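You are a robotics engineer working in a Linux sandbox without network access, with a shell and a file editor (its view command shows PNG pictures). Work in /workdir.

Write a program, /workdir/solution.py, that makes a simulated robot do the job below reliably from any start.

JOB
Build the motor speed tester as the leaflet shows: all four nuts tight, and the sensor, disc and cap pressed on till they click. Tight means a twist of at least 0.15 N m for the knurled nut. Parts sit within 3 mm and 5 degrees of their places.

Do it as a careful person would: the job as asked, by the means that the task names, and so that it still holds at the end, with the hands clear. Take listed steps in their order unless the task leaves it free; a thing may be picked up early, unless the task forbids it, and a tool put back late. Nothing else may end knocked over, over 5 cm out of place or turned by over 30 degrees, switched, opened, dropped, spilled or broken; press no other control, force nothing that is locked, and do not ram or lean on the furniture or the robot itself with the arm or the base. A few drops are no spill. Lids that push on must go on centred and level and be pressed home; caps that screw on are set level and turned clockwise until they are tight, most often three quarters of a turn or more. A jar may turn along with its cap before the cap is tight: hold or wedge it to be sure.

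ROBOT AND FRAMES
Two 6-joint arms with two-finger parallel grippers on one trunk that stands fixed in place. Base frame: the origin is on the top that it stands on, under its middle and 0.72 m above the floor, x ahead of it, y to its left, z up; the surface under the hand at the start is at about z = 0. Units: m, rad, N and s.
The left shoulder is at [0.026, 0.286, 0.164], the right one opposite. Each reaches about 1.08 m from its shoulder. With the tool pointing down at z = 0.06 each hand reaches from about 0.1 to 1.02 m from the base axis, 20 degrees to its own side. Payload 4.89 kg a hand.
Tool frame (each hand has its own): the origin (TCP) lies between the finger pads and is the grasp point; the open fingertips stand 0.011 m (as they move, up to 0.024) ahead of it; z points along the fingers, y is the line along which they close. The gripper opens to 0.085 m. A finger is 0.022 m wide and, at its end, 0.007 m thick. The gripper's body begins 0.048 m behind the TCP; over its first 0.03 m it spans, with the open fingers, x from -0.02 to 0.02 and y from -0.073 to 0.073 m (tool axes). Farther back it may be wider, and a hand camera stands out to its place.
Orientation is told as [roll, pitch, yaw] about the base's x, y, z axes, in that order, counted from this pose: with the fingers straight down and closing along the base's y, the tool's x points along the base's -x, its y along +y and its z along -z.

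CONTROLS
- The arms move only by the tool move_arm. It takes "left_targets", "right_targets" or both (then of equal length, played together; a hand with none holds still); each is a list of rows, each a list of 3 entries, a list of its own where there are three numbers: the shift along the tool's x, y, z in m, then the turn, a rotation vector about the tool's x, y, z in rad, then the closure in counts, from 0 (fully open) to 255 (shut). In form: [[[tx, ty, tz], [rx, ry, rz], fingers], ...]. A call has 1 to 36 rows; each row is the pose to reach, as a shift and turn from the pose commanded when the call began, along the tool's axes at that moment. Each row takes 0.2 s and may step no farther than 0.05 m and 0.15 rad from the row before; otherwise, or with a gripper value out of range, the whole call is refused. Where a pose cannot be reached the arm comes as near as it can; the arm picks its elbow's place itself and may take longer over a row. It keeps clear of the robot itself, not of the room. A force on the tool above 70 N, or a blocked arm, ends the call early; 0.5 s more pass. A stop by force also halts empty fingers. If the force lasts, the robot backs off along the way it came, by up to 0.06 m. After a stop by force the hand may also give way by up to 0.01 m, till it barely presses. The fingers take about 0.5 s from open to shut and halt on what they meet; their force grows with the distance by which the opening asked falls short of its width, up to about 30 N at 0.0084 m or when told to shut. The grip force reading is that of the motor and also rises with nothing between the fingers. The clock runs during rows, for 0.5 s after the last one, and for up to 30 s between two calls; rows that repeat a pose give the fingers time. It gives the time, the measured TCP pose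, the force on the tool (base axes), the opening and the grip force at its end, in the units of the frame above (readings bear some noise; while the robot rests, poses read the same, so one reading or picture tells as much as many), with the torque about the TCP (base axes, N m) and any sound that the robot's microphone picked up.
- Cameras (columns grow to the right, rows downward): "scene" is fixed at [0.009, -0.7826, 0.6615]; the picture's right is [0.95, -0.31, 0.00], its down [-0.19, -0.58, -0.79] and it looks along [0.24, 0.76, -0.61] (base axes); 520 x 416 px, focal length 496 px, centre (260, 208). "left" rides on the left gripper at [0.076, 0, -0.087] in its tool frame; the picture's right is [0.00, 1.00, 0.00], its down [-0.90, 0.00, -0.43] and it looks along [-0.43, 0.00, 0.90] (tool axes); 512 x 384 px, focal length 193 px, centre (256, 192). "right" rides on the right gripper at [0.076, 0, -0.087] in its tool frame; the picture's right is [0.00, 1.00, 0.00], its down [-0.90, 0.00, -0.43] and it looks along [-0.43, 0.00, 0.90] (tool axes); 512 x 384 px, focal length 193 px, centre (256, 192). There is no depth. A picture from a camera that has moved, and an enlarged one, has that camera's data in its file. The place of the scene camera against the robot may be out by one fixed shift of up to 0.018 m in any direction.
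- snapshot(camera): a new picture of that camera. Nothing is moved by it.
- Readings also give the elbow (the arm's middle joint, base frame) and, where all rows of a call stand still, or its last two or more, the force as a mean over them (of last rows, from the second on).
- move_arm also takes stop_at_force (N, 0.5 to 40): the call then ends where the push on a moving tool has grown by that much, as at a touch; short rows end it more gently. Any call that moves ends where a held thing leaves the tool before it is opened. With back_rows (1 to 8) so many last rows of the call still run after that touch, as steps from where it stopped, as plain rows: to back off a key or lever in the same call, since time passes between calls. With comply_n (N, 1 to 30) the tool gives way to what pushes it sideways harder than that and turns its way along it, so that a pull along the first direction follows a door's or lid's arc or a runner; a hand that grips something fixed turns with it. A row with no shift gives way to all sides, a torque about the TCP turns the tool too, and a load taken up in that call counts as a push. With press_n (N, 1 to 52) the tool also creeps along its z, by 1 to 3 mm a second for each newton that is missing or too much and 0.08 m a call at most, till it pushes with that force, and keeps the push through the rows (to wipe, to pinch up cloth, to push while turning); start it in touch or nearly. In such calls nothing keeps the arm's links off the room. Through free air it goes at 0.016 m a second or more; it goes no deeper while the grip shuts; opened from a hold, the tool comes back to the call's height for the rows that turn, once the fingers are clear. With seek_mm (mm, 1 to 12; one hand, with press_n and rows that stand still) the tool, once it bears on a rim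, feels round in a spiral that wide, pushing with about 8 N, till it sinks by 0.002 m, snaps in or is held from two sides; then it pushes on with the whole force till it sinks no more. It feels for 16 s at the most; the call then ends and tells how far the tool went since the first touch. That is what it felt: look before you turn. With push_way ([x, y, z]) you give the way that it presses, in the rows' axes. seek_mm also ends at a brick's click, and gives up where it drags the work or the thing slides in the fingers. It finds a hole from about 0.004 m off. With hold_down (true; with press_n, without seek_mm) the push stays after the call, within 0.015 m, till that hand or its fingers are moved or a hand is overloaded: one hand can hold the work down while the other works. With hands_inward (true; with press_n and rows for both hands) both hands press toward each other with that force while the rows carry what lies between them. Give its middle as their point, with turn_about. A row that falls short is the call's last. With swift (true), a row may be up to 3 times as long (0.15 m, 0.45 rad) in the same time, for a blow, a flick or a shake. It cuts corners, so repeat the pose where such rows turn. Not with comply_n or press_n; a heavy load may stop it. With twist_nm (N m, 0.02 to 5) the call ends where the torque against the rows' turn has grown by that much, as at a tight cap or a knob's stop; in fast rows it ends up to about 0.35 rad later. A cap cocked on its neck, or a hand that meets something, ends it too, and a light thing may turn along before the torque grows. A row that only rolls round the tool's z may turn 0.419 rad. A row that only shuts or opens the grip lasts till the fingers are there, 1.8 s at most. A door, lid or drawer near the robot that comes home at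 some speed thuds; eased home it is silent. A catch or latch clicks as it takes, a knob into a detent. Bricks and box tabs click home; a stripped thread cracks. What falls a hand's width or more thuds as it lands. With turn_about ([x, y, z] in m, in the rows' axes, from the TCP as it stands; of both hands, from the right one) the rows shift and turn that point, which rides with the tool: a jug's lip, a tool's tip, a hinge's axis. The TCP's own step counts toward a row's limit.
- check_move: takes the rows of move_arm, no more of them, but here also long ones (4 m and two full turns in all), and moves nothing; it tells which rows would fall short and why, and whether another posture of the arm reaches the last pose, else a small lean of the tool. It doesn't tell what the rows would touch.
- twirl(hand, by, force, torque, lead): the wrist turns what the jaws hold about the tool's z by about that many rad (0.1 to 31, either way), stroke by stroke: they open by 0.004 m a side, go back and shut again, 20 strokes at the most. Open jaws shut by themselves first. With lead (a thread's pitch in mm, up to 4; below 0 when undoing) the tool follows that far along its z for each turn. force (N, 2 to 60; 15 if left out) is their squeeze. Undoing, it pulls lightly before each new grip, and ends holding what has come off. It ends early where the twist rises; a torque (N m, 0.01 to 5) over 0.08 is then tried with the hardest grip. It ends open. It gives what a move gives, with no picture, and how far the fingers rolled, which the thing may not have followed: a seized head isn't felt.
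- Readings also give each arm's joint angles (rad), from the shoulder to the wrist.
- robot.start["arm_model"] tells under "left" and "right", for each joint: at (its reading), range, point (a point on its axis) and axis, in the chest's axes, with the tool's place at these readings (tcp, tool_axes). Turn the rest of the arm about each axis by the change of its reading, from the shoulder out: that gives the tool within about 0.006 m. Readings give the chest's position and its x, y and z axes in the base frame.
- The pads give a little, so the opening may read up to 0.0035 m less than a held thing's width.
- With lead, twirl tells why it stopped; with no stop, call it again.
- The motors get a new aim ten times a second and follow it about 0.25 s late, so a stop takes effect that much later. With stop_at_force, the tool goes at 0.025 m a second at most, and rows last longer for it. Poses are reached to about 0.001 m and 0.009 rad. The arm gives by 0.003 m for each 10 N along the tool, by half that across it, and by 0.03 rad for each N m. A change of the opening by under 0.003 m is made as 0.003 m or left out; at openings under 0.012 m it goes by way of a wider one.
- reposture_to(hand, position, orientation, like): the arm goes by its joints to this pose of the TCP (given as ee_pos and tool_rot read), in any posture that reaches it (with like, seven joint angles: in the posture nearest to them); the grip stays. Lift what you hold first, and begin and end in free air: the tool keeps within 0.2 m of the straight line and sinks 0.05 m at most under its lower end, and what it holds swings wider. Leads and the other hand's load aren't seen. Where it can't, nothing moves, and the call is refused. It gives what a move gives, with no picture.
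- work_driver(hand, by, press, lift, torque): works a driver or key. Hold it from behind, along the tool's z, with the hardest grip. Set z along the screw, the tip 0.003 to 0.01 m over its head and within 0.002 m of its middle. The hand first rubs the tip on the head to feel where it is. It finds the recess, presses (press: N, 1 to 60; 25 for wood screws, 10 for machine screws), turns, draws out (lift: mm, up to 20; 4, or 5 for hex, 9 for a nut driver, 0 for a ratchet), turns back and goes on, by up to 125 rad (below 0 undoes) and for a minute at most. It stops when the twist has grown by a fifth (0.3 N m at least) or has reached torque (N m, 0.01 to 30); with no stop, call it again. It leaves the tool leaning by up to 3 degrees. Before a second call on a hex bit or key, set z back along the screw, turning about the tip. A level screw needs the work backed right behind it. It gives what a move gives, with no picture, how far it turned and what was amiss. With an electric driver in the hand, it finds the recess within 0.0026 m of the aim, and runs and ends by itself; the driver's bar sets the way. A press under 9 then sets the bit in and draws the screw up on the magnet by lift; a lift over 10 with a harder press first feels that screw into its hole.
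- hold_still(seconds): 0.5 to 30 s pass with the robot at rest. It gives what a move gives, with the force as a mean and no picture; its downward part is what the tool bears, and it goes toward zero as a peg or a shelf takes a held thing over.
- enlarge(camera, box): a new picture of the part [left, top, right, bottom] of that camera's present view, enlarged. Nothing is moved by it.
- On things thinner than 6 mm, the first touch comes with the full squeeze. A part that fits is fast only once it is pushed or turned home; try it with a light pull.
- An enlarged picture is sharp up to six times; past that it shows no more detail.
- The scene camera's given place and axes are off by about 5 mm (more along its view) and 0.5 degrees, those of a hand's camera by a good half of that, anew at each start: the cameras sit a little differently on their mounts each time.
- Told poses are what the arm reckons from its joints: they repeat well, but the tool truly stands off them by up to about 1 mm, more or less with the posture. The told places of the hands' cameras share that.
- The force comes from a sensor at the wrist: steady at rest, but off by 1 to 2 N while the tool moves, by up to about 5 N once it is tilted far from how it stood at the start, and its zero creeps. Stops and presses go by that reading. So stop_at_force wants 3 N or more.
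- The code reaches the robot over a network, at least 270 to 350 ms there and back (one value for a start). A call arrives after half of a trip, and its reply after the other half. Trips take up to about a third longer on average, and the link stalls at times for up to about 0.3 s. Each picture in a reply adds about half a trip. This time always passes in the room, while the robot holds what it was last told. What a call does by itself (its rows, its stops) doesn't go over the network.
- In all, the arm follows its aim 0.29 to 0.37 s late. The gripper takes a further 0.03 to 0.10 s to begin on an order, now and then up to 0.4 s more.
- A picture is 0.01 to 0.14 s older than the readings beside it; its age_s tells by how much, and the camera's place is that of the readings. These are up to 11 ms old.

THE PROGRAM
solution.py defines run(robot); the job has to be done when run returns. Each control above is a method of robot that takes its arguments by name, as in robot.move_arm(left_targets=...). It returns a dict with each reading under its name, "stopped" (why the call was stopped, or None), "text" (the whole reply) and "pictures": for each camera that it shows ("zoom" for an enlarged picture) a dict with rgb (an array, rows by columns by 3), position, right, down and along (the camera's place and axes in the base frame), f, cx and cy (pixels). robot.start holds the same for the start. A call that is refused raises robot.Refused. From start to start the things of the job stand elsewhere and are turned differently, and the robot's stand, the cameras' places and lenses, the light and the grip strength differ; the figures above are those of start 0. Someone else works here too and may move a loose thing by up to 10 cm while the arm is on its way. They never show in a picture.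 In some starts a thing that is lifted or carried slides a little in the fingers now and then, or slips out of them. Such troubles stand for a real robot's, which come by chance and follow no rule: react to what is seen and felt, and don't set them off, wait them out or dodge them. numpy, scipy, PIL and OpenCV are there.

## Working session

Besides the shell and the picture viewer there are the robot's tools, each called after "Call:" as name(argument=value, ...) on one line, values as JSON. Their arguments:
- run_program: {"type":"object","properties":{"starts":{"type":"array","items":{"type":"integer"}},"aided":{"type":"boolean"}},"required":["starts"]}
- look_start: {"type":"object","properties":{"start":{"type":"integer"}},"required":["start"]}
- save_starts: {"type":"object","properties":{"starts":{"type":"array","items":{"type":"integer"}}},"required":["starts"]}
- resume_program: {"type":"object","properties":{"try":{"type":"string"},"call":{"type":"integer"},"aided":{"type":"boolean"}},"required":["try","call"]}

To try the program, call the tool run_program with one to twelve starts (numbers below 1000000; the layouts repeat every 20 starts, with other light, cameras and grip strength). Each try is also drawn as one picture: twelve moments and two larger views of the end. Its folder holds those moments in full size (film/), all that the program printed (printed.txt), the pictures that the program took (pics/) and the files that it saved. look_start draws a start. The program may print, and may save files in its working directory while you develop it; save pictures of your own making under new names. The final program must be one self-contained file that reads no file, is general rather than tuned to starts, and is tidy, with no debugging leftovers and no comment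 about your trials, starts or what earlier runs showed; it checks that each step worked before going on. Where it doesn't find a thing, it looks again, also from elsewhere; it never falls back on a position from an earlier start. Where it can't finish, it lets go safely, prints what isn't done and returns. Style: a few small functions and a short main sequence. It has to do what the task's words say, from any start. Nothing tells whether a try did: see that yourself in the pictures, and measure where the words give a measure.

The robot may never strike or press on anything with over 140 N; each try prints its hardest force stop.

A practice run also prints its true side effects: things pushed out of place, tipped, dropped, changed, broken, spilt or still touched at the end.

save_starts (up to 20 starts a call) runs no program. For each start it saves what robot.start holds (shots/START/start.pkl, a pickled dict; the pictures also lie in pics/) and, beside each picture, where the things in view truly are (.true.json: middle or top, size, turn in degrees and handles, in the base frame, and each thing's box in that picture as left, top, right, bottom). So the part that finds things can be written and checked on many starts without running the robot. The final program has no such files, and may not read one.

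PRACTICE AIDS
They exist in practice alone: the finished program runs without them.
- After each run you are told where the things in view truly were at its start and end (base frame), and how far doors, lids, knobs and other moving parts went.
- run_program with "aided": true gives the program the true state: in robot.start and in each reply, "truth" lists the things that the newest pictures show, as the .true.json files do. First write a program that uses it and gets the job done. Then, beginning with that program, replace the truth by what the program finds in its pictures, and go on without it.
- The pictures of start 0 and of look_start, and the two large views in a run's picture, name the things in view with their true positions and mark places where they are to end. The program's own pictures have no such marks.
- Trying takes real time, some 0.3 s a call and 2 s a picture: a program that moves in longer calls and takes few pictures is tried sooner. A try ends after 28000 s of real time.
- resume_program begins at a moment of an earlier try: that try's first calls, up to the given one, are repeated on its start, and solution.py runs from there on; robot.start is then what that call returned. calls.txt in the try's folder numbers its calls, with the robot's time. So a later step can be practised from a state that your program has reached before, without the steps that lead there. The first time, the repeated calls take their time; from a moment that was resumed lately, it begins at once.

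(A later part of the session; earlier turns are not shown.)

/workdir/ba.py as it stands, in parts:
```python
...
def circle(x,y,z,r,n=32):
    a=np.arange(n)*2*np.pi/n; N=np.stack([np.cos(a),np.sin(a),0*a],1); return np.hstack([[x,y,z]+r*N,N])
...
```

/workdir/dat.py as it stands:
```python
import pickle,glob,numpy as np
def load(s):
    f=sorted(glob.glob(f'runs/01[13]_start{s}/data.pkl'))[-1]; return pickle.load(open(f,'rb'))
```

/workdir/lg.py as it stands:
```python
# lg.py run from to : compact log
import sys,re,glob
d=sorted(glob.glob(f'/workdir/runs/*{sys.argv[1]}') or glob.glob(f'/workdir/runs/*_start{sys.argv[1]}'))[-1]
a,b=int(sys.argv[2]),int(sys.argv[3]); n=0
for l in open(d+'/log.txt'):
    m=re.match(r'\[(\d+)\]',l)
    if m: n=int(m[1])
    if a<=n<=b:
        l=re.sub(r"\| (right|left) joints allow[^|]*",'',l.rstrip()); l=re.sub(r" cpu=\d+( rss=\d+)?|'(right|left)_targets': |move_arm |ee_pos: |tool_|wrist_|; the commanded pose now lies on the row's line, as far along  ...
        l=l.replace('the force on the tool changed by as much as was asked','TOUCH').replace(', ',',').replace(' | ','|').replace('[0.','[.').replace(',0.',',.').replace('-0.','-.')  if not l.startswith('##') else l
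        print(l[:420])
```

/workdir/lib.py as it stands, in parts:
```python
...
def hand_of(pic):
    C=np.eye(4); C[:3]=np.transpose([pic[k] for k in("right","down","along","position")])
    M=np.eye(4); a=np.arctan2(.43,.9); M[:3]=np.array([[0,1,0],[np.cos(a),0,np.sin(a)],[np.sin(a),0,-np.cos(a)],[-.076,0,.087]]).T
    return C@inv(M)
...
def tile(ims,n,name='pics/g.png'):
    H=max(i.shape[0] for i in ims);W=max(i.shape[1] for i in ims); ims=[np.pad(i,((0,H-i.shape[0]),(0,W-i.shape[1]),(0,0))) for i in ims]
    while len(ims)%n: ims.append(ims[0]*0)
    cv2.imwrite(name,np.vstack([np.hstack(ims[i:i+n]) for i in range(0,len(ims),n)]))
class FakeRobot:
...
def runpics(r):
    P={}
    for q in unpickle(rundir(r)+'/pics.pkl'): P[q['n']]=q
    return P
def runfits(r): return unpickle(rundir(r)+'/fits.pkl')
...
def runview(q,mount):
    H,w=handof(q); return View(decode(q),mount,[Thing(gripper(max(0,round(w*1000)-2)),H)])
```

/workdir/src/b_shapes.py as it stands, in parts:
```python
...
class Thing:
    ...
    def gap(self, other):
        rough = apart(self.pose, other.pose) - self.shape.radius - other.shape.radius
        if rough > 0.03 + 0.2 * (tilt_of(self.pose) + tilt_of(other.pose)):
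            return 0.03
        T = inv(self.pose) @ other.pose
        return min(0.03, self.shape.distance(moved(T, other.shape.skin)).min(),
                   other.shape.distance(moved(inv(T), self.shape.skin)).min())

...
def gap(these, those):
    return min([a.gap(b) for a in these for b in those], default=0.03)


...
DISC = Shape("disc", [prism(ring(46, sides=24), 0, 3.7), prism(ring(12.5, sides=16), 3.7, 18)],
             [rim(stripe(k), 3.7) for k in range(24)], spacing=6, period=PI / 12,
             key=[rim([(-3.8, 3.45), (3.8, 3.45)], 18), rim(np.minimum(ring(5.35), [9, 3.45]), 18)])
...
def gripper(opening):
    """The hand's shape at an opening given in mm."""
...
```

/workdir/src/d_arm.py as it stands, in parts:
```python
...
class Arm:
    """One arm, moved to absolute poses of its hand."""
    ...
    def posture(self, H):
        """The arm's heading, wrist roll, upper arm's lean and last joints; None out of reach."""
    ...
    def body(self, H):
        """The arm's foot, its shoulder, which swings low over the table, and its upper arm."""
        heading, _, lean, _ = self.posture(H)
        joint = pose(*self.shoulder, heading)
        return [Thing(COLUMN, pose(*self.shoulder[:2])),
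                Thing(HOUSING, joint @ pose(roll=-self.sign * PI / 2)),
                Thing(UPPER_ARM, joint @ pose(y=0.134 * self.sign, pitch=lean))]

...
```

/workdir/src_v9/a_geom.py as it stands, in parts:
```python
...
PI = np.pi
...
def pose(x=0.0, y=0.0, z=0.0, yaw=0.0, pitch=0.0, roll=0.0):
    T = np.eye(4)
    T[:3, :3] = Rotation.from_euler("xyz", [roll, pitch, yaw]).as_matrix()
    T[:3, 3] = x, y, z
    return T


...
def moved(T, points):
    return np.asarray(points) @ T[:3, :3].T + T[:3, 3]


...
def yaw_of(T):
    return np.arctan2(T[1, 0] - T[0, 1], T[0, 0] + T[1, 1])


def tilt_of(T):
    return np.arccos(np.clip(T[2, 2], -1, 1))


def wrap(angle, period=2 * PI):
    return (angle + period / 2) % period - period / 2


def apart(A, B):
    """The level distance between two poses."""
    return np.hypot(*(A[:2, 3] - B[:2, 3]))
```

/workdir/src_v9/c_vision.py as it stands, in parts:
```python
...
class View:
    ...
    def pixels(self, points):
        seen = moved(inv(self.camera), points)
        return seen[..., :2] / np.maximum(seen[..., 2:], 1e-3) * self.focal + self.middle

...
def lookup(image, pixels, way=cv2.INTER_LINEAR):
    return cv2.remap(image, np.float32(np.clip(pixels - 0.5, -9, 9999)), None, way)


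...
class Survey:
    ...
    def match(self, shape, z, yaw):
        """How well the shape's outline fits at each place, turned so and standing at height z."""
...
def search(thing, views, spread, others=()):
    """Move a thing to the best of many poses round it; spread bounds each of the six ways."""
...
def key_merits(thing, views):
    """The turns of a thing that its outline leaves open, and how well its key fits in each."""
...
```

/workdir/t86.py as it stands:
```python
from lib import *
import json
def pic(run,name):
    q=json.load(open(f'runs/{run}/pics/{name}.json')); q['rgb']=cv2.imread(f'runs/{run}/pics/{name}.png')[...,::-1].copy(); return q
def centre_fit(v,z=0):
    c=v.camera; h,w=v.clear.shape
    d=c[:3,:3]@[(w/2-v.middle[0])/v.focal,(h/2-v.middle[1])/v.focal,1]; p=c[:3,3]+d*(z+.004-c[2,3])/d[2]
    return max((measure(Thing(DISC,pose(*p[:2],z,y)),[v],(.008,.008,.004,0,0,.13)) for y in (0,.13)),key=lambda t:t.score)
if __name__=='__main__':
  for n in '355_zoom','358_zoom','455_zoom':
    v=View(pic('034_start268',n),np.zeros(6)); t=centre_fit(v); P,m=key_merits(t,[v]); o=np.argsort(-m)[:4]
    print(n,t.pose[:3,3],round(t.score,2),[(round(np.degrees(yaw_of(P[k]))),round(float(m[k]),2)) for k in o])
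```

```bash
cd /workdir; grep -h "KEY motor" runs/02[5-9]*/log.txt runs/03*/log.txt | sed 's/## KEY motor//' | tr '\n' ' '; echo; echo; grep -h "KEY top" runs/02[5-9]*/log.txt runs/03*/log.txt | sed 's/## KEY top plate//' | tr '\n' ' '; echo; ls runs/034_start263/pics | grep -v json | tr '\n' ' ' | sed 's/.png//g; s/_zoom//g' | cut -c1-3000
```

```text
 [0.88, 0.11]  [0.69, -0.03]  [0.74, 0.11]  [0.64, 0.08]  [0.73, 0.08]  [0.79, 0.09]  [0.63, 0.01]  [0.91, 0.08]  [0.78, 0.09]  [0.78, -0.01]  [0.63, 0.04]  [0.73, -0.04]  [0.69, -0.01]  [0.85, 0.06]  [0.87, 0.14]  [0.82, 0.09]  [0.77, 0.06]  [0.79, 0.07]  [0.7, 0.2]  [0.63, 0.14]  [0.94, 0.08]  [0.76, 0.03]  [0.79, 0.02]  [0.89, 0.08]  [0.86, 0.04]  [0.76, 0.04]  [0.84, -0.06]  [0.84, 0.01]  [0.76, -0.01]  [0.78, 0.05]  [0.78, 0.11]  [0.81, 0.11]  [0.83, 0.26]  [0.82, 0.09]  [0.88, -0.01]  [0.67, 0.14]  [0.82, -0.04]  [0.79, -0.02]  [0.75, 0.15]  [0.64, 0.1]  [0.77, 0.04]  [0.73, -0.0]  [0.73, 0.11]  [0.45, 0.12]  [0.83, 0.02]  [0.55, 0.01]  [0.83, 0.09]  [0.6, 0.02]  [0.71, 0.06]  [0.66, 0.0]  [0.77, 0.08]  [0.68, -0.05]  [0.68, 0.03]  [0.72, 0.09]  [0.68, -0.07]  [0.74, 0.23] 

 [0.93, 0.0]  [0.93, 0.0]  [0.92, 0.0]  [0.93, -0.0]  [0.91, -0.0]  [0.93, 0.0]  [0.92, -0.0]  [0.93, -0.0]  [0.93, -0.0]  [0.93, -0.0]  [0.93, -0.0]  [0.92, 0.0]  [0.91, -0.0]  [0.92, 0.0]  [0.92, 0.0]  [0.91, -0.0]  [0.93, -0.0]  [0.93, 0.0]  [0.93, -0.0]  [0.93, -0.0]  [0.93, 0.0]  [0.94, -0.0]  [0.9, 0.0]  [0.89, -0.0]  [0.93, 0.0]  [0.93, 0.0]  [0.92, 0.0]  [0.92, 0.0]  [0.93, -0.0]  [0.93, -0.0]  [0.92, -0.0]  [0.92, 0.0]  [0.92, 0.0]  [0.9, -0.0]  [0.93, 0.0]  [0.93, 0.0]  [0.94, -0.0]  [0.92, -0.0]  [0.91, 0.0]  [0.92, 0.0]  [0.92, -0.0]  [0.93, -0.0]  [0.92, -0.0]  [0.92, -0.0]  [0.92, 0.0]  [0.93, -0.0]  [0.93, 0.0]  [0.93, 0.0]  [0.91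, 0.0]  [0.92, -0.0]  [0.91, 0.0]  [0.91, -0.0]  [0.93, -0.0]  [0.93, -0.0]  [0.94, -0.0]  [0.93, 0.0]  [0.93, -0.0]  [0.92, -0.0]  [0.93, 0.0]  [0.92, -0.01]  [0.94, 0.0]  [0.92, -0.0]  [0.91, -0.0]  [0.92, 0.0]  [0.92, -0.0]  [0.92, 0.0]  [0.92, -0.0]  [0.92, 0.0]  [0.92, 0.0]  [0.93, -0.01]  [0.92, -0.0]  [0.9, 0.0]  [0.9, 0.0]  [0.92, -0.0]  [0.92, 0.0]  [0.9, 0.0]  [0.93, -0.0] 
000_left 000_right 000_scene 005_right 008_right 011_right 013_right 016_right 018_right 021 023 026 029 031 034 037 040 049 050 061 062 064 068 077 078 085 086 089 093 101 102 109 110 113 116 124 125 132 133 135 137 138 139 140 142 145 153 154 162 165 168 176 177 191 192 194 196 198 200 204 211 212 226 227 229 232 239 240 255 256 258 261 268 269 282 283 285 288 296 297 303 304 306 309 316_right 318_right 320_right 322_right 324_right 326_right 328 330 332 334 336 338 340 343 346 348 351 357_right 359_right 361_right 363_right 366_right 368_right 370 372 374 376 378 380 382 384 386 389 391 394 405 408 415 416 426 427 429 432 439 440 444 449 450 452 455 463 464 471 472 
```

View /workdir/runs/034_start263/film.png

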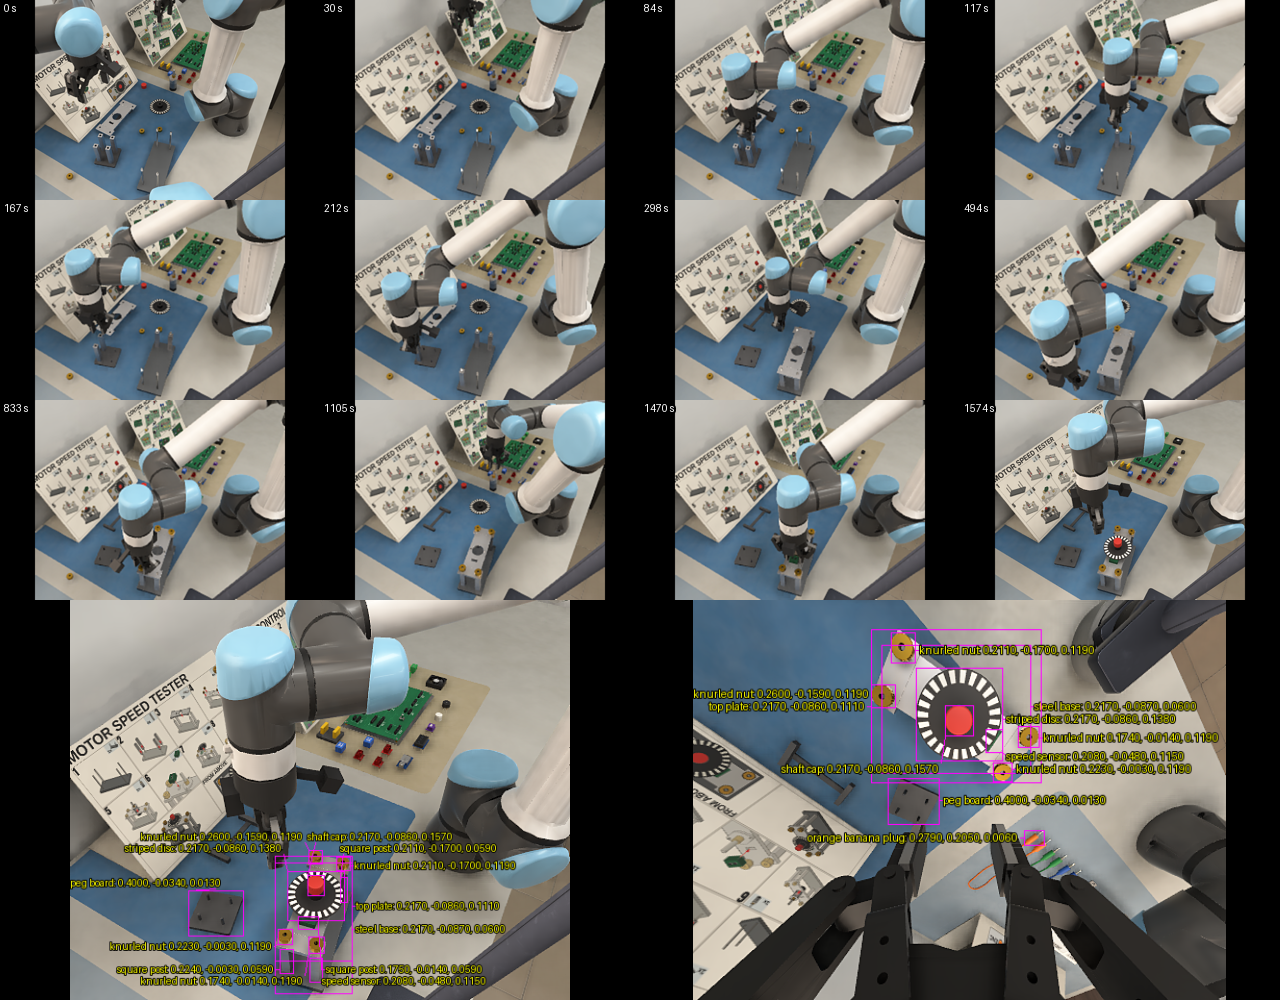

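```bash
cd /workdir; python3 - <<'E'
from t86 import *
ims=[]
for n in (306,309,348,351,391,394):
    q=pic('034_start263',f'{n}_zoom'); H=hand_of(q); print(n,H[:3,3],np.degrees([yaw_of(H),tilt_of(H)]).round(1),H[:3,2])
    im=q['rgb'][...,::-1]; s=430/max(im.shape[:2]); im=cv2.resize(im,None,fx=s,fy=s)
    cv2.putText(im,str(n),(5,20),0,.7,(0,255,255),2); ims.append(im)
tile(ims,3)
E
grep -h "would meet\|out of reach" runs/02[5-9]*/log.txt runs/03*/log.txt | sed 's/| force.*grip_force: [0-9.]*//; s/| \(left\|right\) joints allow.*//' | cut -c1-260; grep -l "would meet" runs/02[5-9]*/log.txt runs/03*/log.txt; a=$(grep "STEP 11" runs/033_start243/log.txt | head -1 | sed 's/.*call \([0-9]*\).*/\1/'); python3 lg.py 033_start243 $a $((a+9)) | cut -c1-200
```

```text
306 [ 0.2498 -0.5219  0.1723] [-60.    0.2] [ 0.0002 -0.0054  1.    ]
309 [ 0.2342 -0.4785  0.0768] [178.5  14.5] [ 0.2496 -0.0072  0.9683]
348 [ 0.2498 -0.5234  0.1724] [-59.8   0. ] [ 0.0032 -0.0026  1.    ]
351 [ 0.2344 -0.4787  0.077 ] [178.3  14.1] [ 0.2441 -0.0047  0.9698]
391 [ 0.2506 -0.5241  0.1721] [-59.9   0.1] [ 0.0036 -0.0008  1.    ]
394 [ 0.2474 -0.4786  0.0746] [-1.6 25.8] [ 0.4357 -0.0132  0.9   ]
    time: 854.5 | ee_pos: [0.1874, -0.5201, 0.1927] | tool_rot: [0.0, 0.403, -1.309]  | right hand out of reach, approached as far as the arm can: row 8 (row 8: the arm would meet the robot's body; short by 0.011 m and 0.0 rad) 
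    time: 1022.3 | ee_pos: [0.1884, -0.5189, 0.1913] | tool_rot: [0.002, 0.406, -1.309]  | right hand out of reach, approached as far as the arm can: row 8 (row 8: the arm would meet the robot's body; short by 0.01 m and 0.0 rad) 
    time: 213.2 | ee_pos: [0.2659, 0.6209, 0.0301] | tool_rot: [0.004, -0.452, -0.264]  | left hand out of reach, approached as far as the arm can: row 2 (row 2: the arm would meet the robot's body; short by 0.005 m and 0.0 rad) 
    time: 1365.1 | ee_pos: [0.2411, 0.6964, 0.032] | tool_rot: [-0.003, -0.45, 1.838]  | left hand out of reach, approached as far as the arm can: row 2 (row 2: the arm would meet the robot's body; short by 0.006 m and 0.0 rad) 
    time: 1139.2 | ee_pos: [0.2251, -0.4787, 0.0371] | tool_rot: [0.002, -0.25, 3.114]  | right hand out of reach, approached as far as the arm can: row 1 (row 1: the arm would meet the robot's body; short by 0.003 m and 0.0 rad) 
    time: 1229.7 | ee_pos: [0.225, -0.4789, 0.0373] | tool_rot: [0.0, -0.251, 3.114]  | right hand out of reach, approached as far as the arm can: row 1 (row 1: the arm would meet the robot's body; short by 0.003 m and 0.0 rad) 
    time: 1154.4 | ee_pos: [0.1863, -0.3016, 0.0337] | tool_rot: [-0.002, -0.254, -2.281]  | right hand out of reach, approached as far as the arm can: row 1 (row 1: the arm would meet the robot's body; short by 0.003 m and 0.0 rad) 
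    time: 373.5 | ee_pos: [0.2173, 0.6019, 0.0336] | tool_rot: [-0.002, 0.248, 2.618]  | left hand out of reach, approached as far as the arm can: row 1 (row 1: the arm would meet the robot's body; short by 0.004 m and 0.0 rad) 
    time: 1429.8 | ee_pos: [0.6105, 0.2294, 0.2692] | tool_rot: [-0.003, -0.004, 1.309]  | right hand out of reach, approached as far as the arm can: row 2 (row 2: joint 3 at its end (1 is at the shoulder); short by 0.011 m and 0.0 rad) 
    time: 1432.8 | ee_pos: [0.609, 0.2267, 0.2789] | tool_rot: [-0.004, -0.01, 1.309]  | right hand out of reach, approached as far as the arm can: row 1 (row 1: joint 3 at its end (1 is at the shoulder); short by 0.021 m and 0.0 rad) 
runs/026_start135/log.txt
runs/027_start150/log.txt
runs/027_start152/log.txt
runs/030_start183/log.txt
runs/030_start198/log.txt
runs/032_start221/log.txt
[369] enlarge {camera: right,box: [132,0,372,218]} <follow_tester/spot/look>
## M follow_tester [369] <top plate [215.6, -85.4, 104.0] yaw-76.9 tilt0.0 s0.90> d [-0.6, 0.3, 0.0] [0.0, 0.0, 0.0]
## CONFIRM motor [0.4, 0.3, -0.5] 0.0
## STEP 11 sensor after call 369 t 1389.2
[370] {16 rows last [.3493,-.3332,.04] [-.0,-.001,1.833] 202} <inspect/go/travel>
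    time: 1395.1|[.2478,-.5246,.1732]|rot: [.002,.001,-1.047]|force: [.1,.3,-.3]|torque: [-.02,.04,-.03]|opening: 0.0181|grip_force: 0.0 
[371] enlarge {camera: right,box: [214,84,299,165]} <inspect/spot/look>
## M inspect [371] <sensor [222.2, -479.8, 0.0] yaw-1.7 tilt0.0 s0.97> d [0.2, 0.2, 0.0] [0.0, 0.0, -1.7]
[372] {11 rows last [.0224,.0481,.0309] [.229,.411,-.999] 129} <grasp/go/travel>
    time: 1399.2|[.2782,-.4811,.1424]|rot: [.0,.45,-.031]|force: [-.7,-.7,-.4]|torque: [.11,-.11,-.05]|opening: 0.0421|grip_force: 0.1 
[373] {3 rows last [-.0001,-.0,.0751] [-.0,.0,-.0] 129} <pick/grasp/straight>
    time: 1400.8|[.246,-.48,.0749]|rot: [.0,.45,-.031]|force: [-.2,-.4,-1.0]|torque: [.07,-.01,-.01]|opening: 0.0421|grip_force: 0.2 
[374] enlarge {camera: right,box: [214,171,299,235]} <grasp/spot/look>
## M grasp [374] <sensor [222.1, -480.0, 0.0] yaw-1.6 tilt0.0 s1.00> d [-0.1, -0.3, 0.0] [0.0, 0.0, 0.1]
[375] {2 rows last [.0002,-.0003,.0101] [.001,.0,-.001] 129} <pick/grasp/straight>
    time: 1402.9|[.241,-.4808,.0659]|rot: [.0,.45,-.031]|force: [-.2,.2,-.1]|torque: [-.01,-.04,.02]|opening: 0.0421|grip_force: 0.0 
[376] {2 rows last [-.0001,.0,.035] [-.0,-.0,-.0] 129,stop_at_force: 6} <pick/grasp/straight>
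    time: 1405.6|[.2257,-.4805,.0345]|rot: [.0,.45,-.031]|force: [-.6,-.8,-.7]|torque: [.13,-.06,-.05]|opening: 0.0421|grip_force: 0.0 
[377] {2 rows last [-.0,.0,-.0] [-.0,.0,.0] 255} <pick/grasp/set_fingers>
    time: 1407.9|[.2257,-.4805,.0345]|rot: [.0,.45,-.031]|force: [-.7,-.9,-.7]|mean force: [-.46,-.75,-.63]|torque: [.15,-.08,-.06]|opening: 0.0281|grip_force: 38.8 
[378] {2 rows last [.0109,-.0,-.0225] [.0,.0,-.0] 255,stop_at_force: 15} <move_aside/pick/straight>
    time: 1410.1|[.2257,-.4801,.0594]|rot: [.0,.45,-.031]|force: [-.4,-.6,-1.4]|torque: [.11,-.02,-.05]|opening: 0.0281|grip_force: 38.4 
```

View /workdir/pics/g.png

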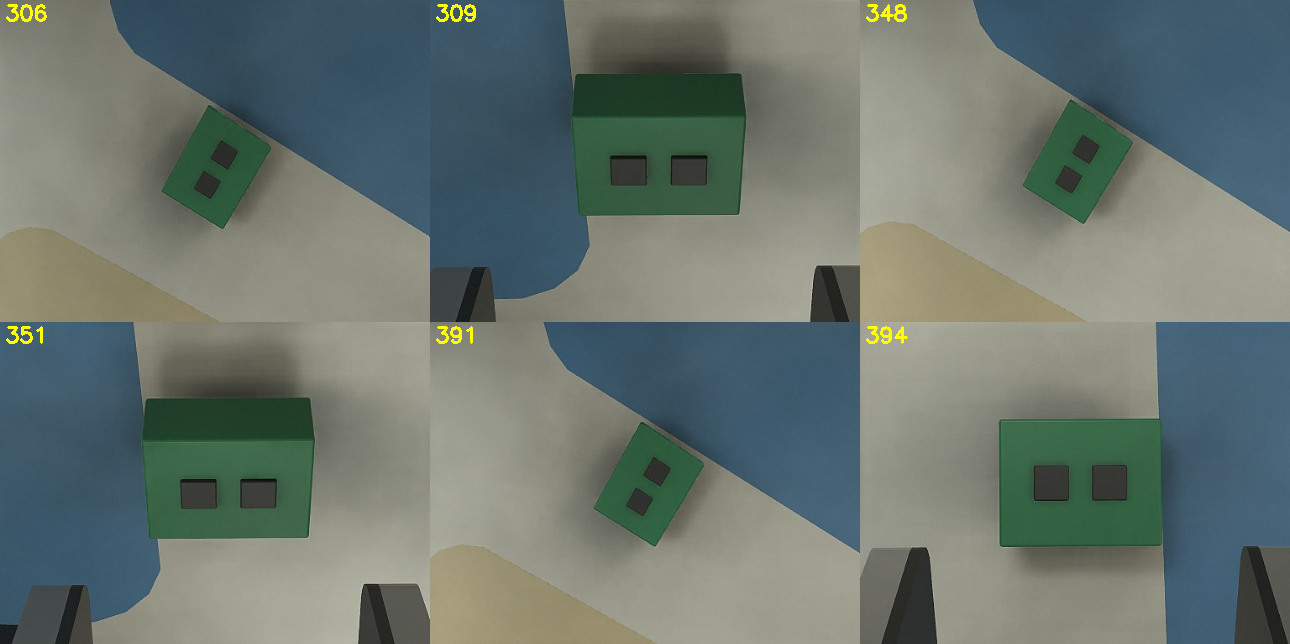

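```bash
cd /workdir; cat > t87.py <<'E'
from lib import *
import re
def rows(run):
    side=None
    for l in open(run+'/log.txt'):
        m=re.match(r"\[\d+\] move_arm \{'(left|right)_",l)
        if m: side=m[1]
        m=re.search(r'ee_pos: (\[.*?\]) \| tool_rot: (\[.*?\]).*opening: ([\d.]+)',l)
        if m and side: yield side,pose(*eval(m[1]),*eval(m[2])[::-1]),float(m[3]),'would meet' in l
out=[]
for run in sorted(glob.glob('runs/02[6-9]*')+glob.glob('runs/03[0-3]*')):
    if not glob.glob(run+'/log.txt'): continue
    n=int(run.split('start')[1]); R=FakeRobot(n); A={s:Arm(R,s) for s in('left','right')}; seen=set()
    for side,H,w,bad in rows(run):
        a=A[side]
        if apart(H,pose(*a.shoulder))>.3 or not a.posture(H): continue
        key=tuple((H[:3,3]/.004).round())+(round(yaw_of(H),1),bad)
        if key in seen: continue
        seen.add(key)
        hand=Thing(gripper(40),H); g=[hand.gap(k) for k in a.body(H)]
        p=a.posture(H)
        if bad or min(g)<.03: out.append((min(g),bad,run[5:],np.round(g,4),H[:3,3],round(tilt_of(H),2),np.round(p[:3],2),w))
for o in sorted(out,key=lambda o:o[0]): print(*o[1:])
E
python3 t87.py > o1.txt; wc -l o1.txt; grep -n True o1.txt; head -50 o1.txt
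```

```text
178 o1.txt
1:True 026_start135 [0.03   0.0155 0.03  ] [ 0.1874 -0.5201  0.1927] 0.4 [-1.48  0.16 -0.71] 0.0391
101:True 030_start183 [0.03   0.0266 0.03  ] [ 0.2251 -0.4787  0.0371] 0.25 [-0.87 -2.31 -0.54] 0.0422
160:True 030_start198 [0.03   0.0294 0.03  ] [ 0.1863 -0.3016  0.0337] 0.25 [ 0.17 -2.47 -0.53] 0.0327
177:True 027_start150 [0.03 0.03 0.03] [0.2659 0.6209 0.0301] 0.45 [ 1.71 -2.01 -0.34] 0.0213
178:True 032_start221 [0.03 0.03 0.03] [0.2173 0.6019 0.0336] 0.25 [ 1.71  0.89 -0.5 ] 0.0356
True 026_start135 [0.03   0.0155 0.03  ] [ 0.1874 -0.5201  0.1927] 0.4 [-1.48  0.16 -0.71] 0.0391
False 033_start244 [0.0265 0.0169 0.03  ] [ 0.1264 -0.3033  0.0536] 0.45 [ 0.56 -2.45 -0.55] 0.0259
False 033_start244 [0.03   0.0175 0.03  ] [ 0.2338 -0.3047  0.0552] 0.25 [-0.09  0.08 -0.47] 0.0255
False 028_start177 [0.03   0.0175 0.03  ] [ 0.2454 -0.3422  0.0554] 0.25 [-0.2   0.32 -0.47] 0.026
False 032_start234 [0.03   0.0179 0.03  ] [0.2075 0.4912 0.0544] 0.45 [ 0.9  -0.59 -0.4 ] 0.0211
False 028_start170 [0.03   0.0181 0.03  ] [0.1116 0.2247 0.0532] 0.25 [-0.71 -0.33 -0.47] 0.0258
False 026_start124 [0.0264 0.0182 0.03  ] [ 0.1289 -0.3033  0.0531] 0.45 [ 0.56 -2.45 -0.54] 0.026
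False 032_start230 [0.03   0.0186 0.03  ] [0.1106 0.2239 0.053 ] 0.25 [-0.71 -0.32 -0.46] 0.0259
False 028_start164 [0.03   0.0189 0.03  ] [ 0.1302 -0.303   0.0535] 0.45 [ 0.45 -2.6  -0.52] 0.0259
False 032_start225 [0.019  0.0297 0.03  ] [0.1799 0.3815 0.0339] 0.65 [ 0.12  2.65 -0.26] 0.042
False 032_start232 [0.03  0.019 0.03 ] [0.2294 0.4614 0.0543] 0.45 [ 0.74 -0.44 -0.35] 0.0216
False 032_start232 [0.03   0.0192 0.03  ] [0.1066 0.586  0.0545] 0.45 [ 1.8  -0.45 -0.36] 0.0212
False 027_start141 [0.03   0.0194 0.03  ] [0.1697 0.5701 0.0541] 0.25 [ 1.48 -0.69 -0.53] 0.0221
False 026_start125 [0.0194 0.03   0.03  ] [0.1805 0.3808 0.0334] 0.65 [ 0.12  2.65 -0.25] 0.042
False 033_start248 [0.03   0.0199 0.03  ] [ 0.2209 -0.3382  0.0554] 0.25 [-0.05  0.8  -0.57] 0.0
False 030_start188 [0.03   0.0201 0.03  ] [ 0.2214 -0.3387  0.0555] 0.25 [-0.06  0.81 -0.57] 0.0255
False 028_start174 [0.0206 0.0238 0.03  ] [0.1304 0.3021 0.0332] 0.65 [-0.75 -0.61 -0.22] 0.042
False 032_start234 [0.0206 0.0239 0.03  ] [0.1302 0.302  0.0333] 0.65 [-0.76 -0.6  -0.22] 0.0416
False 032_start225 [0.03   0.0206 0.03  ] [0.1713 0.5841 0.0541] 0.25 [ 1.54 -0.48 -0.47] 0.0212
False 027_start154 [0.0207 0.0244 0.03  ] [0.131  0.3018 0.033 ] 0.65 [-0.75 -0.61 -0.22] 0.0424
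False 031_start214 [0.0208 0.024  0.03  ] [0.131  0.3019 0.0333] 0.65 [-0.75 -0.61 -0.22] 0.0415
False 028_start165 [0.03   0.0208 0.03  ] [0.1716 0.5831 0.0544] 0.25 [ 1.53 -0.48 -0.47] 0.0213
False 030_start195 [0.0284 0.0215 0.03  ] [ 0.2016 -0.4346  0.0535] 0.45 [-0.53 -2.4  -0.51] 0.026
False 028_start165 [0.03   0.0216 0.03  ] [0.2263 0.34   0.0554] 0.25 [ 0.07 -0.76 -0.54] 0.0279
False 027_start141 [0.03   0.0217 0.03  ] [0.1763 0.5777 0.0736] 0.25 [ 1.46 -0.65 -0.54] 0.0356
False 033_start248 [0.03   0.0218 0.03  ] [ 0.2206 -0.3379  0.0955] 0.25 [-0.05  0.8  -0.67] 0.0
False 032_start234 [0.03   0.0219 0.03  ] [0.2075 0.4913 0.0299] 0.45 [ 0.9  -0.59 -0.31] 0.0358
False 027_start146 [0.0276 0.0219 0.03  ] [0.2026 0.4124 0.0532] 0.45 [ 0.34  2.33 -0.52] 0.0259
False 028_start177 [0.03  0.022 0.03 ] [ 0.2452 -0.3419  0.031 ] 0.25 [-0.2   0.32 -0.39] 0.026
False 028_start177 [0.03   0.0221 0.03  ] [ 0.2452 -0.342   0.031 ] 0.25 [-0.21  0.32 -0.39] 0.0328
False 027_start141 [0.03   0.0222 0.03  ] [0.1748 0.5765 0.0636] 0.25 [ 1.46 -0.66 -0.52] 0.0356
False 032_start235 [0.0292 0.0223 0.03  ] [ 0.2023 -0.4343  0.0534] 0.45 [-0.53 -2.4  -0.51] 0.0259
False 026_start135 [0.0289 0.0224 0.03  ] [ 0.2017 -0.4329  0.0532] 0.45 [-0.53 -2.41 -0.51] 0.026
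False 033_start244 [0.03   0.0225 0.03  ] [ 0.2331 -0.3048  0.031 ] 0.25 [-0.09  0.09 -0.39] 0.0396
False 033_start244 [0.0253 0.0226 0.03  ] [ 0.1265 -0.3031  0.0287] 0.45 [ 0.56 -2.45 -0.45] 0.04
False 030_start188 [0.03   0.0226 0.03  ] [ 0.2214 -0.3388  0.0307] 0.25 [-0.06  0.81 -0.48] 0.0395
False 032_start226 [0.0281 0.0227 0.03  ] [0.2032 0.4124 0.0526] 0.45 [ 0.34  2.33 -0.51] 0.0259
False 028_start177 [0.03   0.0227 0.03  ] [ 0.2537 -0.3413  0.0649] 0.25 [-0.19  0.31 -0.46] 0.0328
False 033_start248 [0.03   0.0227 0.03  ] [ 0.2214 -0.3384  0.0309] 0.25 [-0.05  0.8  -0.48] 0.0387
False 033_start248 [0.03   0.0228 0.03  ] [ 0.226  -0.332   0.0652] 0.25 [-0.02  0.77 -0.56] 0.0387
False 027_start141 [0.03   0.0229 0.03  ] [0.1697 0.5707 0.0296] 0.25 [ 1.48 -0.68 -0.44] 0.0356
False 028_start166 [0.03   0.0229 0.03  ] [0.1769 0.3072 0.0339] 0.65 [-0.13 -0.2  -0.15] 0.036
False 033_start257 [0.03  0.023 0.03 ] [ 0.245  -0.3451  0.0555] 0.25 [-0.16  0.53 -0.47] 0.026
False 028_start174 [0.03   0.0232 0.03  ] [0.2104 0.5542 0.0543] 0.25 [ 1.28 -0.48 -0.46] 0.0212
False 032_start230 [0.03   0.0234 0.03  ] [0.1107 0.2238 0.028 ] 0.25 [-0.71 -0.32 -0.37] 0.0396
False 031_start214 [0.03   0.0234 0.03  ] [0.2088 0.5544 0.0538] 0.25 [ 1.29 -0.49 -0.46] 0.0213
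False 028_start177 [0.03   0.0235 0.03  ] [ 0.2567 -0.341   0.0747] 0.25 [-0.19  0.3  -0.47] 0.0328
False 028_start172 [0.03   0.0235 0.03  ] [0.1668 0.2861 0.1597] 0.2 [-0.14 -0.37 -0.85] 0.0152
False 028_start166 [0.0285 0.0237 0.03  ] [0.204  0.412  0.0533] 0.45 [ 0.33  2.34 -0.51] 0.026
False 028_start164 [0.0298 0.0237 0.03  ] [ 0.1303 -0.303   0.0287] 0.46 [ 0.45 -2.6  -0.43] 0.04
```

```bash
cd /workdir; cat > t88.py <<'E'
from lib import *
for run in sorted(glob.glob('runs/02[5-9]*')+glob.glob('runs/03[0-3]*')):
    r=run[5:]
    if not glob.glob(run+'/fits.pkl'): continue
    F=[f for f in runfits(r) if f['name']=='disc' and f['who']=='spot' and f['pose'][2,3]<.02 and f['score']>.7]
    if len(F)<2: continue
    P=runpics(r); prev=None
    for f in F:
        grasp=f['spread'] is not None and f['spread'][0]==.003
        if f['n'][0] not in P: continue
        v=runview(P[f['n'][0]],f['mount'])
        if not grasp: prev=(f,v); continue
        if not prev: continue
        T=Thing(DISC,f['pose']); _,m2=key_merits(T,[v])
        k=round(wrap(yaw_of(f['pose'])-yaw_of(prev[0]['pose']))/(PI/12))
        _,m1=key_merits(Thing(DISC,prev[0]['pose']@pose(yaw=k*PI/12)),[prev[1]])
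        mg=lambda m:m[0]-m[1:].max()
        print(r,f['n'],'%.2f %.2f | %.2f %.2f | %.2f'%(m1[0],mg(m1),m2[0],mg(m2),mg(m1+m2)),flush=True); prev=None
E
python3 t88.py | sort -k4 -n | head -40
```

```text
027_start152 [57] 0.59 0.01 | 0.67 0.12 | 0.14
027_start149 [688] 0.54 0.03 | 0.48 -0.05 | -0.02
028_start166 [362] 0.52 0.03 | 0.70 0.12 | 0.15
032_start232 [72] 0.46 0.03 | 0.81 0.20 | 0.26
030_start189 [345] 0.55 0.04 | 0.42 -0.23 | -0.19
033_start249 [377] 0.56 0.04 | 0.34 -0.22 | -0.18
028_start170 [496] 0.73 0.06 | 0.78 0.18 | 0.29
030_start198 [325] 0.64 0.07 | 0.87 0.19 | 0.26
030_start188 [313] 0.68 0.09 | 0.77 0.15 | 0.32
030_start191 [413] 0.85 0.09 | 0.85 0.10 | 0.19
032_start222 [298] 0.70 0.09 | 0.77 0.18 | 0.28
030_start188 [299] 0.83 0.10 | 0.86 0.13 | 0.23
032_start222 [284] 0.89 0.10 | 0.84 0.21 | 0.31
033_start244 [353] 0.81 0.10 | 0.84 0.17 | 0.31
033_start244 [367] 0.79 0.10 | 0.78 0.13 | 0.23
033_start257 [301] 0.84 0.10 | 0.83 0.14 | 0.25
032_start236 [317] 0.85 0.11 | 0.80 0.15 | 0.26
033_start240 [317] 0.79 0.11 | 0.81 0.20 | 0.32
033_start248 [357] 0.91 0.11 | 0.88 0.17 | 0.33
033_start258 [296] 0.65 0.11 | 0.71 0.14 | 0.33
027_start152 [571] 0.66 0.12 | 0.79 0.08 | 0.20
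027_start152 [585] 0.76 0.12 | 0.88 0.15 | 0.28
028_start160 [365] 0.86 0.12 | 0.83 0.16 | 0.28
028_start165 [400] 0.88 0.12 | 0.80 0.11 | 0.28
030_start193 [292] 0.90 0.12 | 0.77 0.08 | 0.21
030_start196 [364] 0.80 0.12 | 0.82 0.13 | 0.29
032_start230 [353] 0.84 0.12 | 0.79 0.16 | 0.28
033_start251 [290] 0.85 0.12 | 0.81 0.08 | 0.21
033_start253 [385] 0.81 0.12 | 0.85 0.17 | 0.29
028_start177 [284] 0.91 0.13 | 0.84 0.17 | 0.34
028_start177 [298] 0.87 0.13 | 0.85 0.16 | 0.30
030_start198 [282] 0.90 0.13 | 0.90 0.17 | 0.33
027_start153 [1136] 0.90 0.14 | 0.80 0.15 | 0.31
032_start225 [346] 0.87 0.14 | 0.86 0.16 | 0.31
032_start226 [360] 0.67 0.14 | 0.83 0.23 | 0.40
032_start232 [407] 0.75 0.14 | 0.78 0.12 | 0.26
033_start248 [343] 0.89 0.14 | 0.86 0.11 | 0.25
027_start146 [1048] 0.88 0.15 | 0.88 0.17 | 0.34
027_start152 [104] 0.61 0.15 | 0.79 0.11 | 0.26
030_start183 [386] 0.85 0.15 | 0.87 0.14 | 0.32
```

```bash
cd /workdir; cat > t89.py <<'E'
from lib import *
import t86
def crop(v,T,draw=True):
    g=np.dstack(np.meshgrid(np.linspace(-.009,.009,240),np.linspace(.009,-.009,240)))
    pts=moved(T,np.dstack([g,np.full(g.shape[:2],.018)]))
    im=lookup(v.colour,v.pixels(pts),cv2.INTER_CUBIC)[...,::-1]; lo,hi=im.min(),np.percentile(im,90)
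    im=np.uint8(np.clip((im-lo)/(hi-lo+1)*200,0,255)).copy()
    for p in DISC.key[0][::4]: cv2.circle(im,(int((p[0]+.009)/.018*239),int((.009-p[1])/.018*239)),1,(0,0,255),-1)
    cv2.putText(im,'%d-%d'%(lo,hi),(3,14),0,.45,(0,255,255),1)
    return im
if __name__=='__main__':
  ims=[]
  for r,n in ('027_start152',57),('027_start149',688),('028_start166',362),('032_start232',72),('030_start189',345),('033_start249',377),('028_start170',496),('033_start244',353),('030_start191',413):
    P=runpics(r); F={f['n'][0]:f for f in runfits(r) if f['name']=='disc' and f['who']=='spot'}
    g=F[n]; i=F[max(k for k in F if k<n)]; k=round(wrap(yaw_of(g['pose'])-yaw_of(i['pose']))/(PI/12))
    ims+= [crop(runview(P[i['n'][0]],i['mount']),i['pose']@pose(yaw=k*PI/12)),crop(runview(P[n],g['mount']),g['pose'])]
  tile(ims,6)
E
python3 t89.py
```

```text
(no output)
```

View /workdir/pics/g.png

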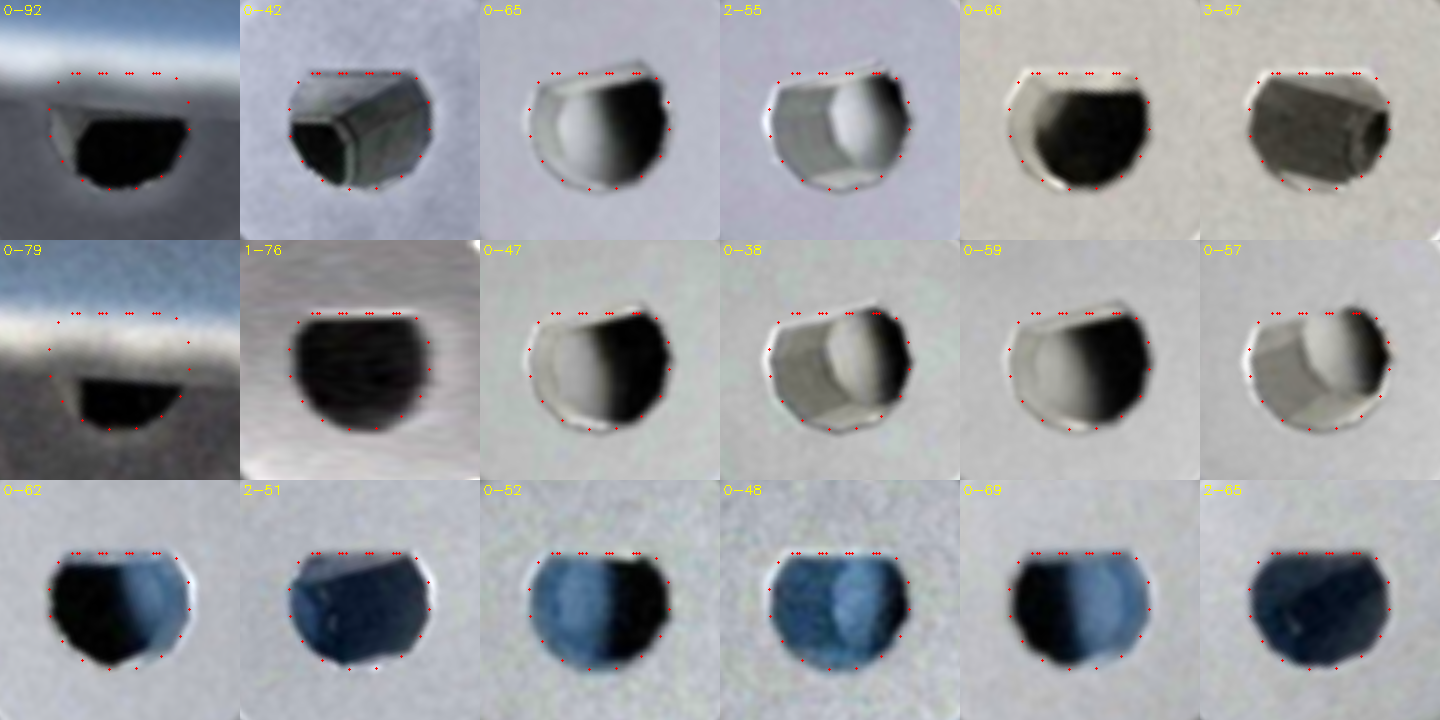

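```bash
cd /workdir && cmp solution.py final_034.py && echo same && wc -l solution.py src/* && cat build.sh && cat t88.py
```

```text
same
  1665 solution.py
    79 src/a_geom.py
   224 src/b_shapes.py
   361 src/c_vision.py
   178 src/d_arm.py
   265 src/e_bench.py
   296 src/f_hold.py
   268 src/g_build.py
  3336 total
#!/bin/sh
# [STOP=k] ./build.sh [final | RUN CALL (embed that state for resume_program)] ; STOP=k ends before step k
cd /workdir
if [ "$1" = final ]; then cat src/*.py | grep -v 'robot.note(' > solution.py; else cat src/*.py dev.py > solution.py; fi
if [ -n "$2" ]; then echo "_RESUME=($2,'$(base64 -w0 runs/$1/state_$2.z)')" >> solution.py; fi
if [ -n "$STOP" ]; then echo "_STOP=$STOP" >> solution.py; fi
if [ -n "$EXTRA" ]; then cat $EXTRA >> solution.py; fi
python3 -c "import solution"
from lib import *
for run in sorted(glob.glob('runs/02[5-9]*')+glob.glob('runs/03[0-3]*')):
    r=run[5:]
    if not glob.glob(run+'/fits.pkl'): continue
    F=[f for f in runfits(r) if f['name']=='disc' and f['who']=='spot' and f['pose'][2,3]<.02 and f['score']>.7]
    if len(F)<2: continue
    P=runpics(r); prev=None
    for f in F:
        grasp=f['spread'] is not None and f['spread'][0]==.003
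        if f['n'][0] not in P: continue
        v=runview(P[f['n'][0]],f['mount'])
        if not grasp: prev=(f,v); continue
        if not prev: continue
        T=Thing(DISC,f['pose']); _,m2=key_merits(T,[v])
        k=round(wrap(yaw_of(f['pose'])-yaw_of(prev[0]['pose']))/(PI/12))
        _,m1=key_merits(Thing(DISC,prev[0]['pose']@pose(yaw=k*PI/12)),[prev[1]])
        mg=lambda m:m[0]-m[1:].max()
        print(r,f['n'],'%.2f %.2f | %.2f %.2f | %.2f'%(m1[0],mg(m1),m2[0],mg(m2),mg(m1+m2)),flush=True); prev=None
```

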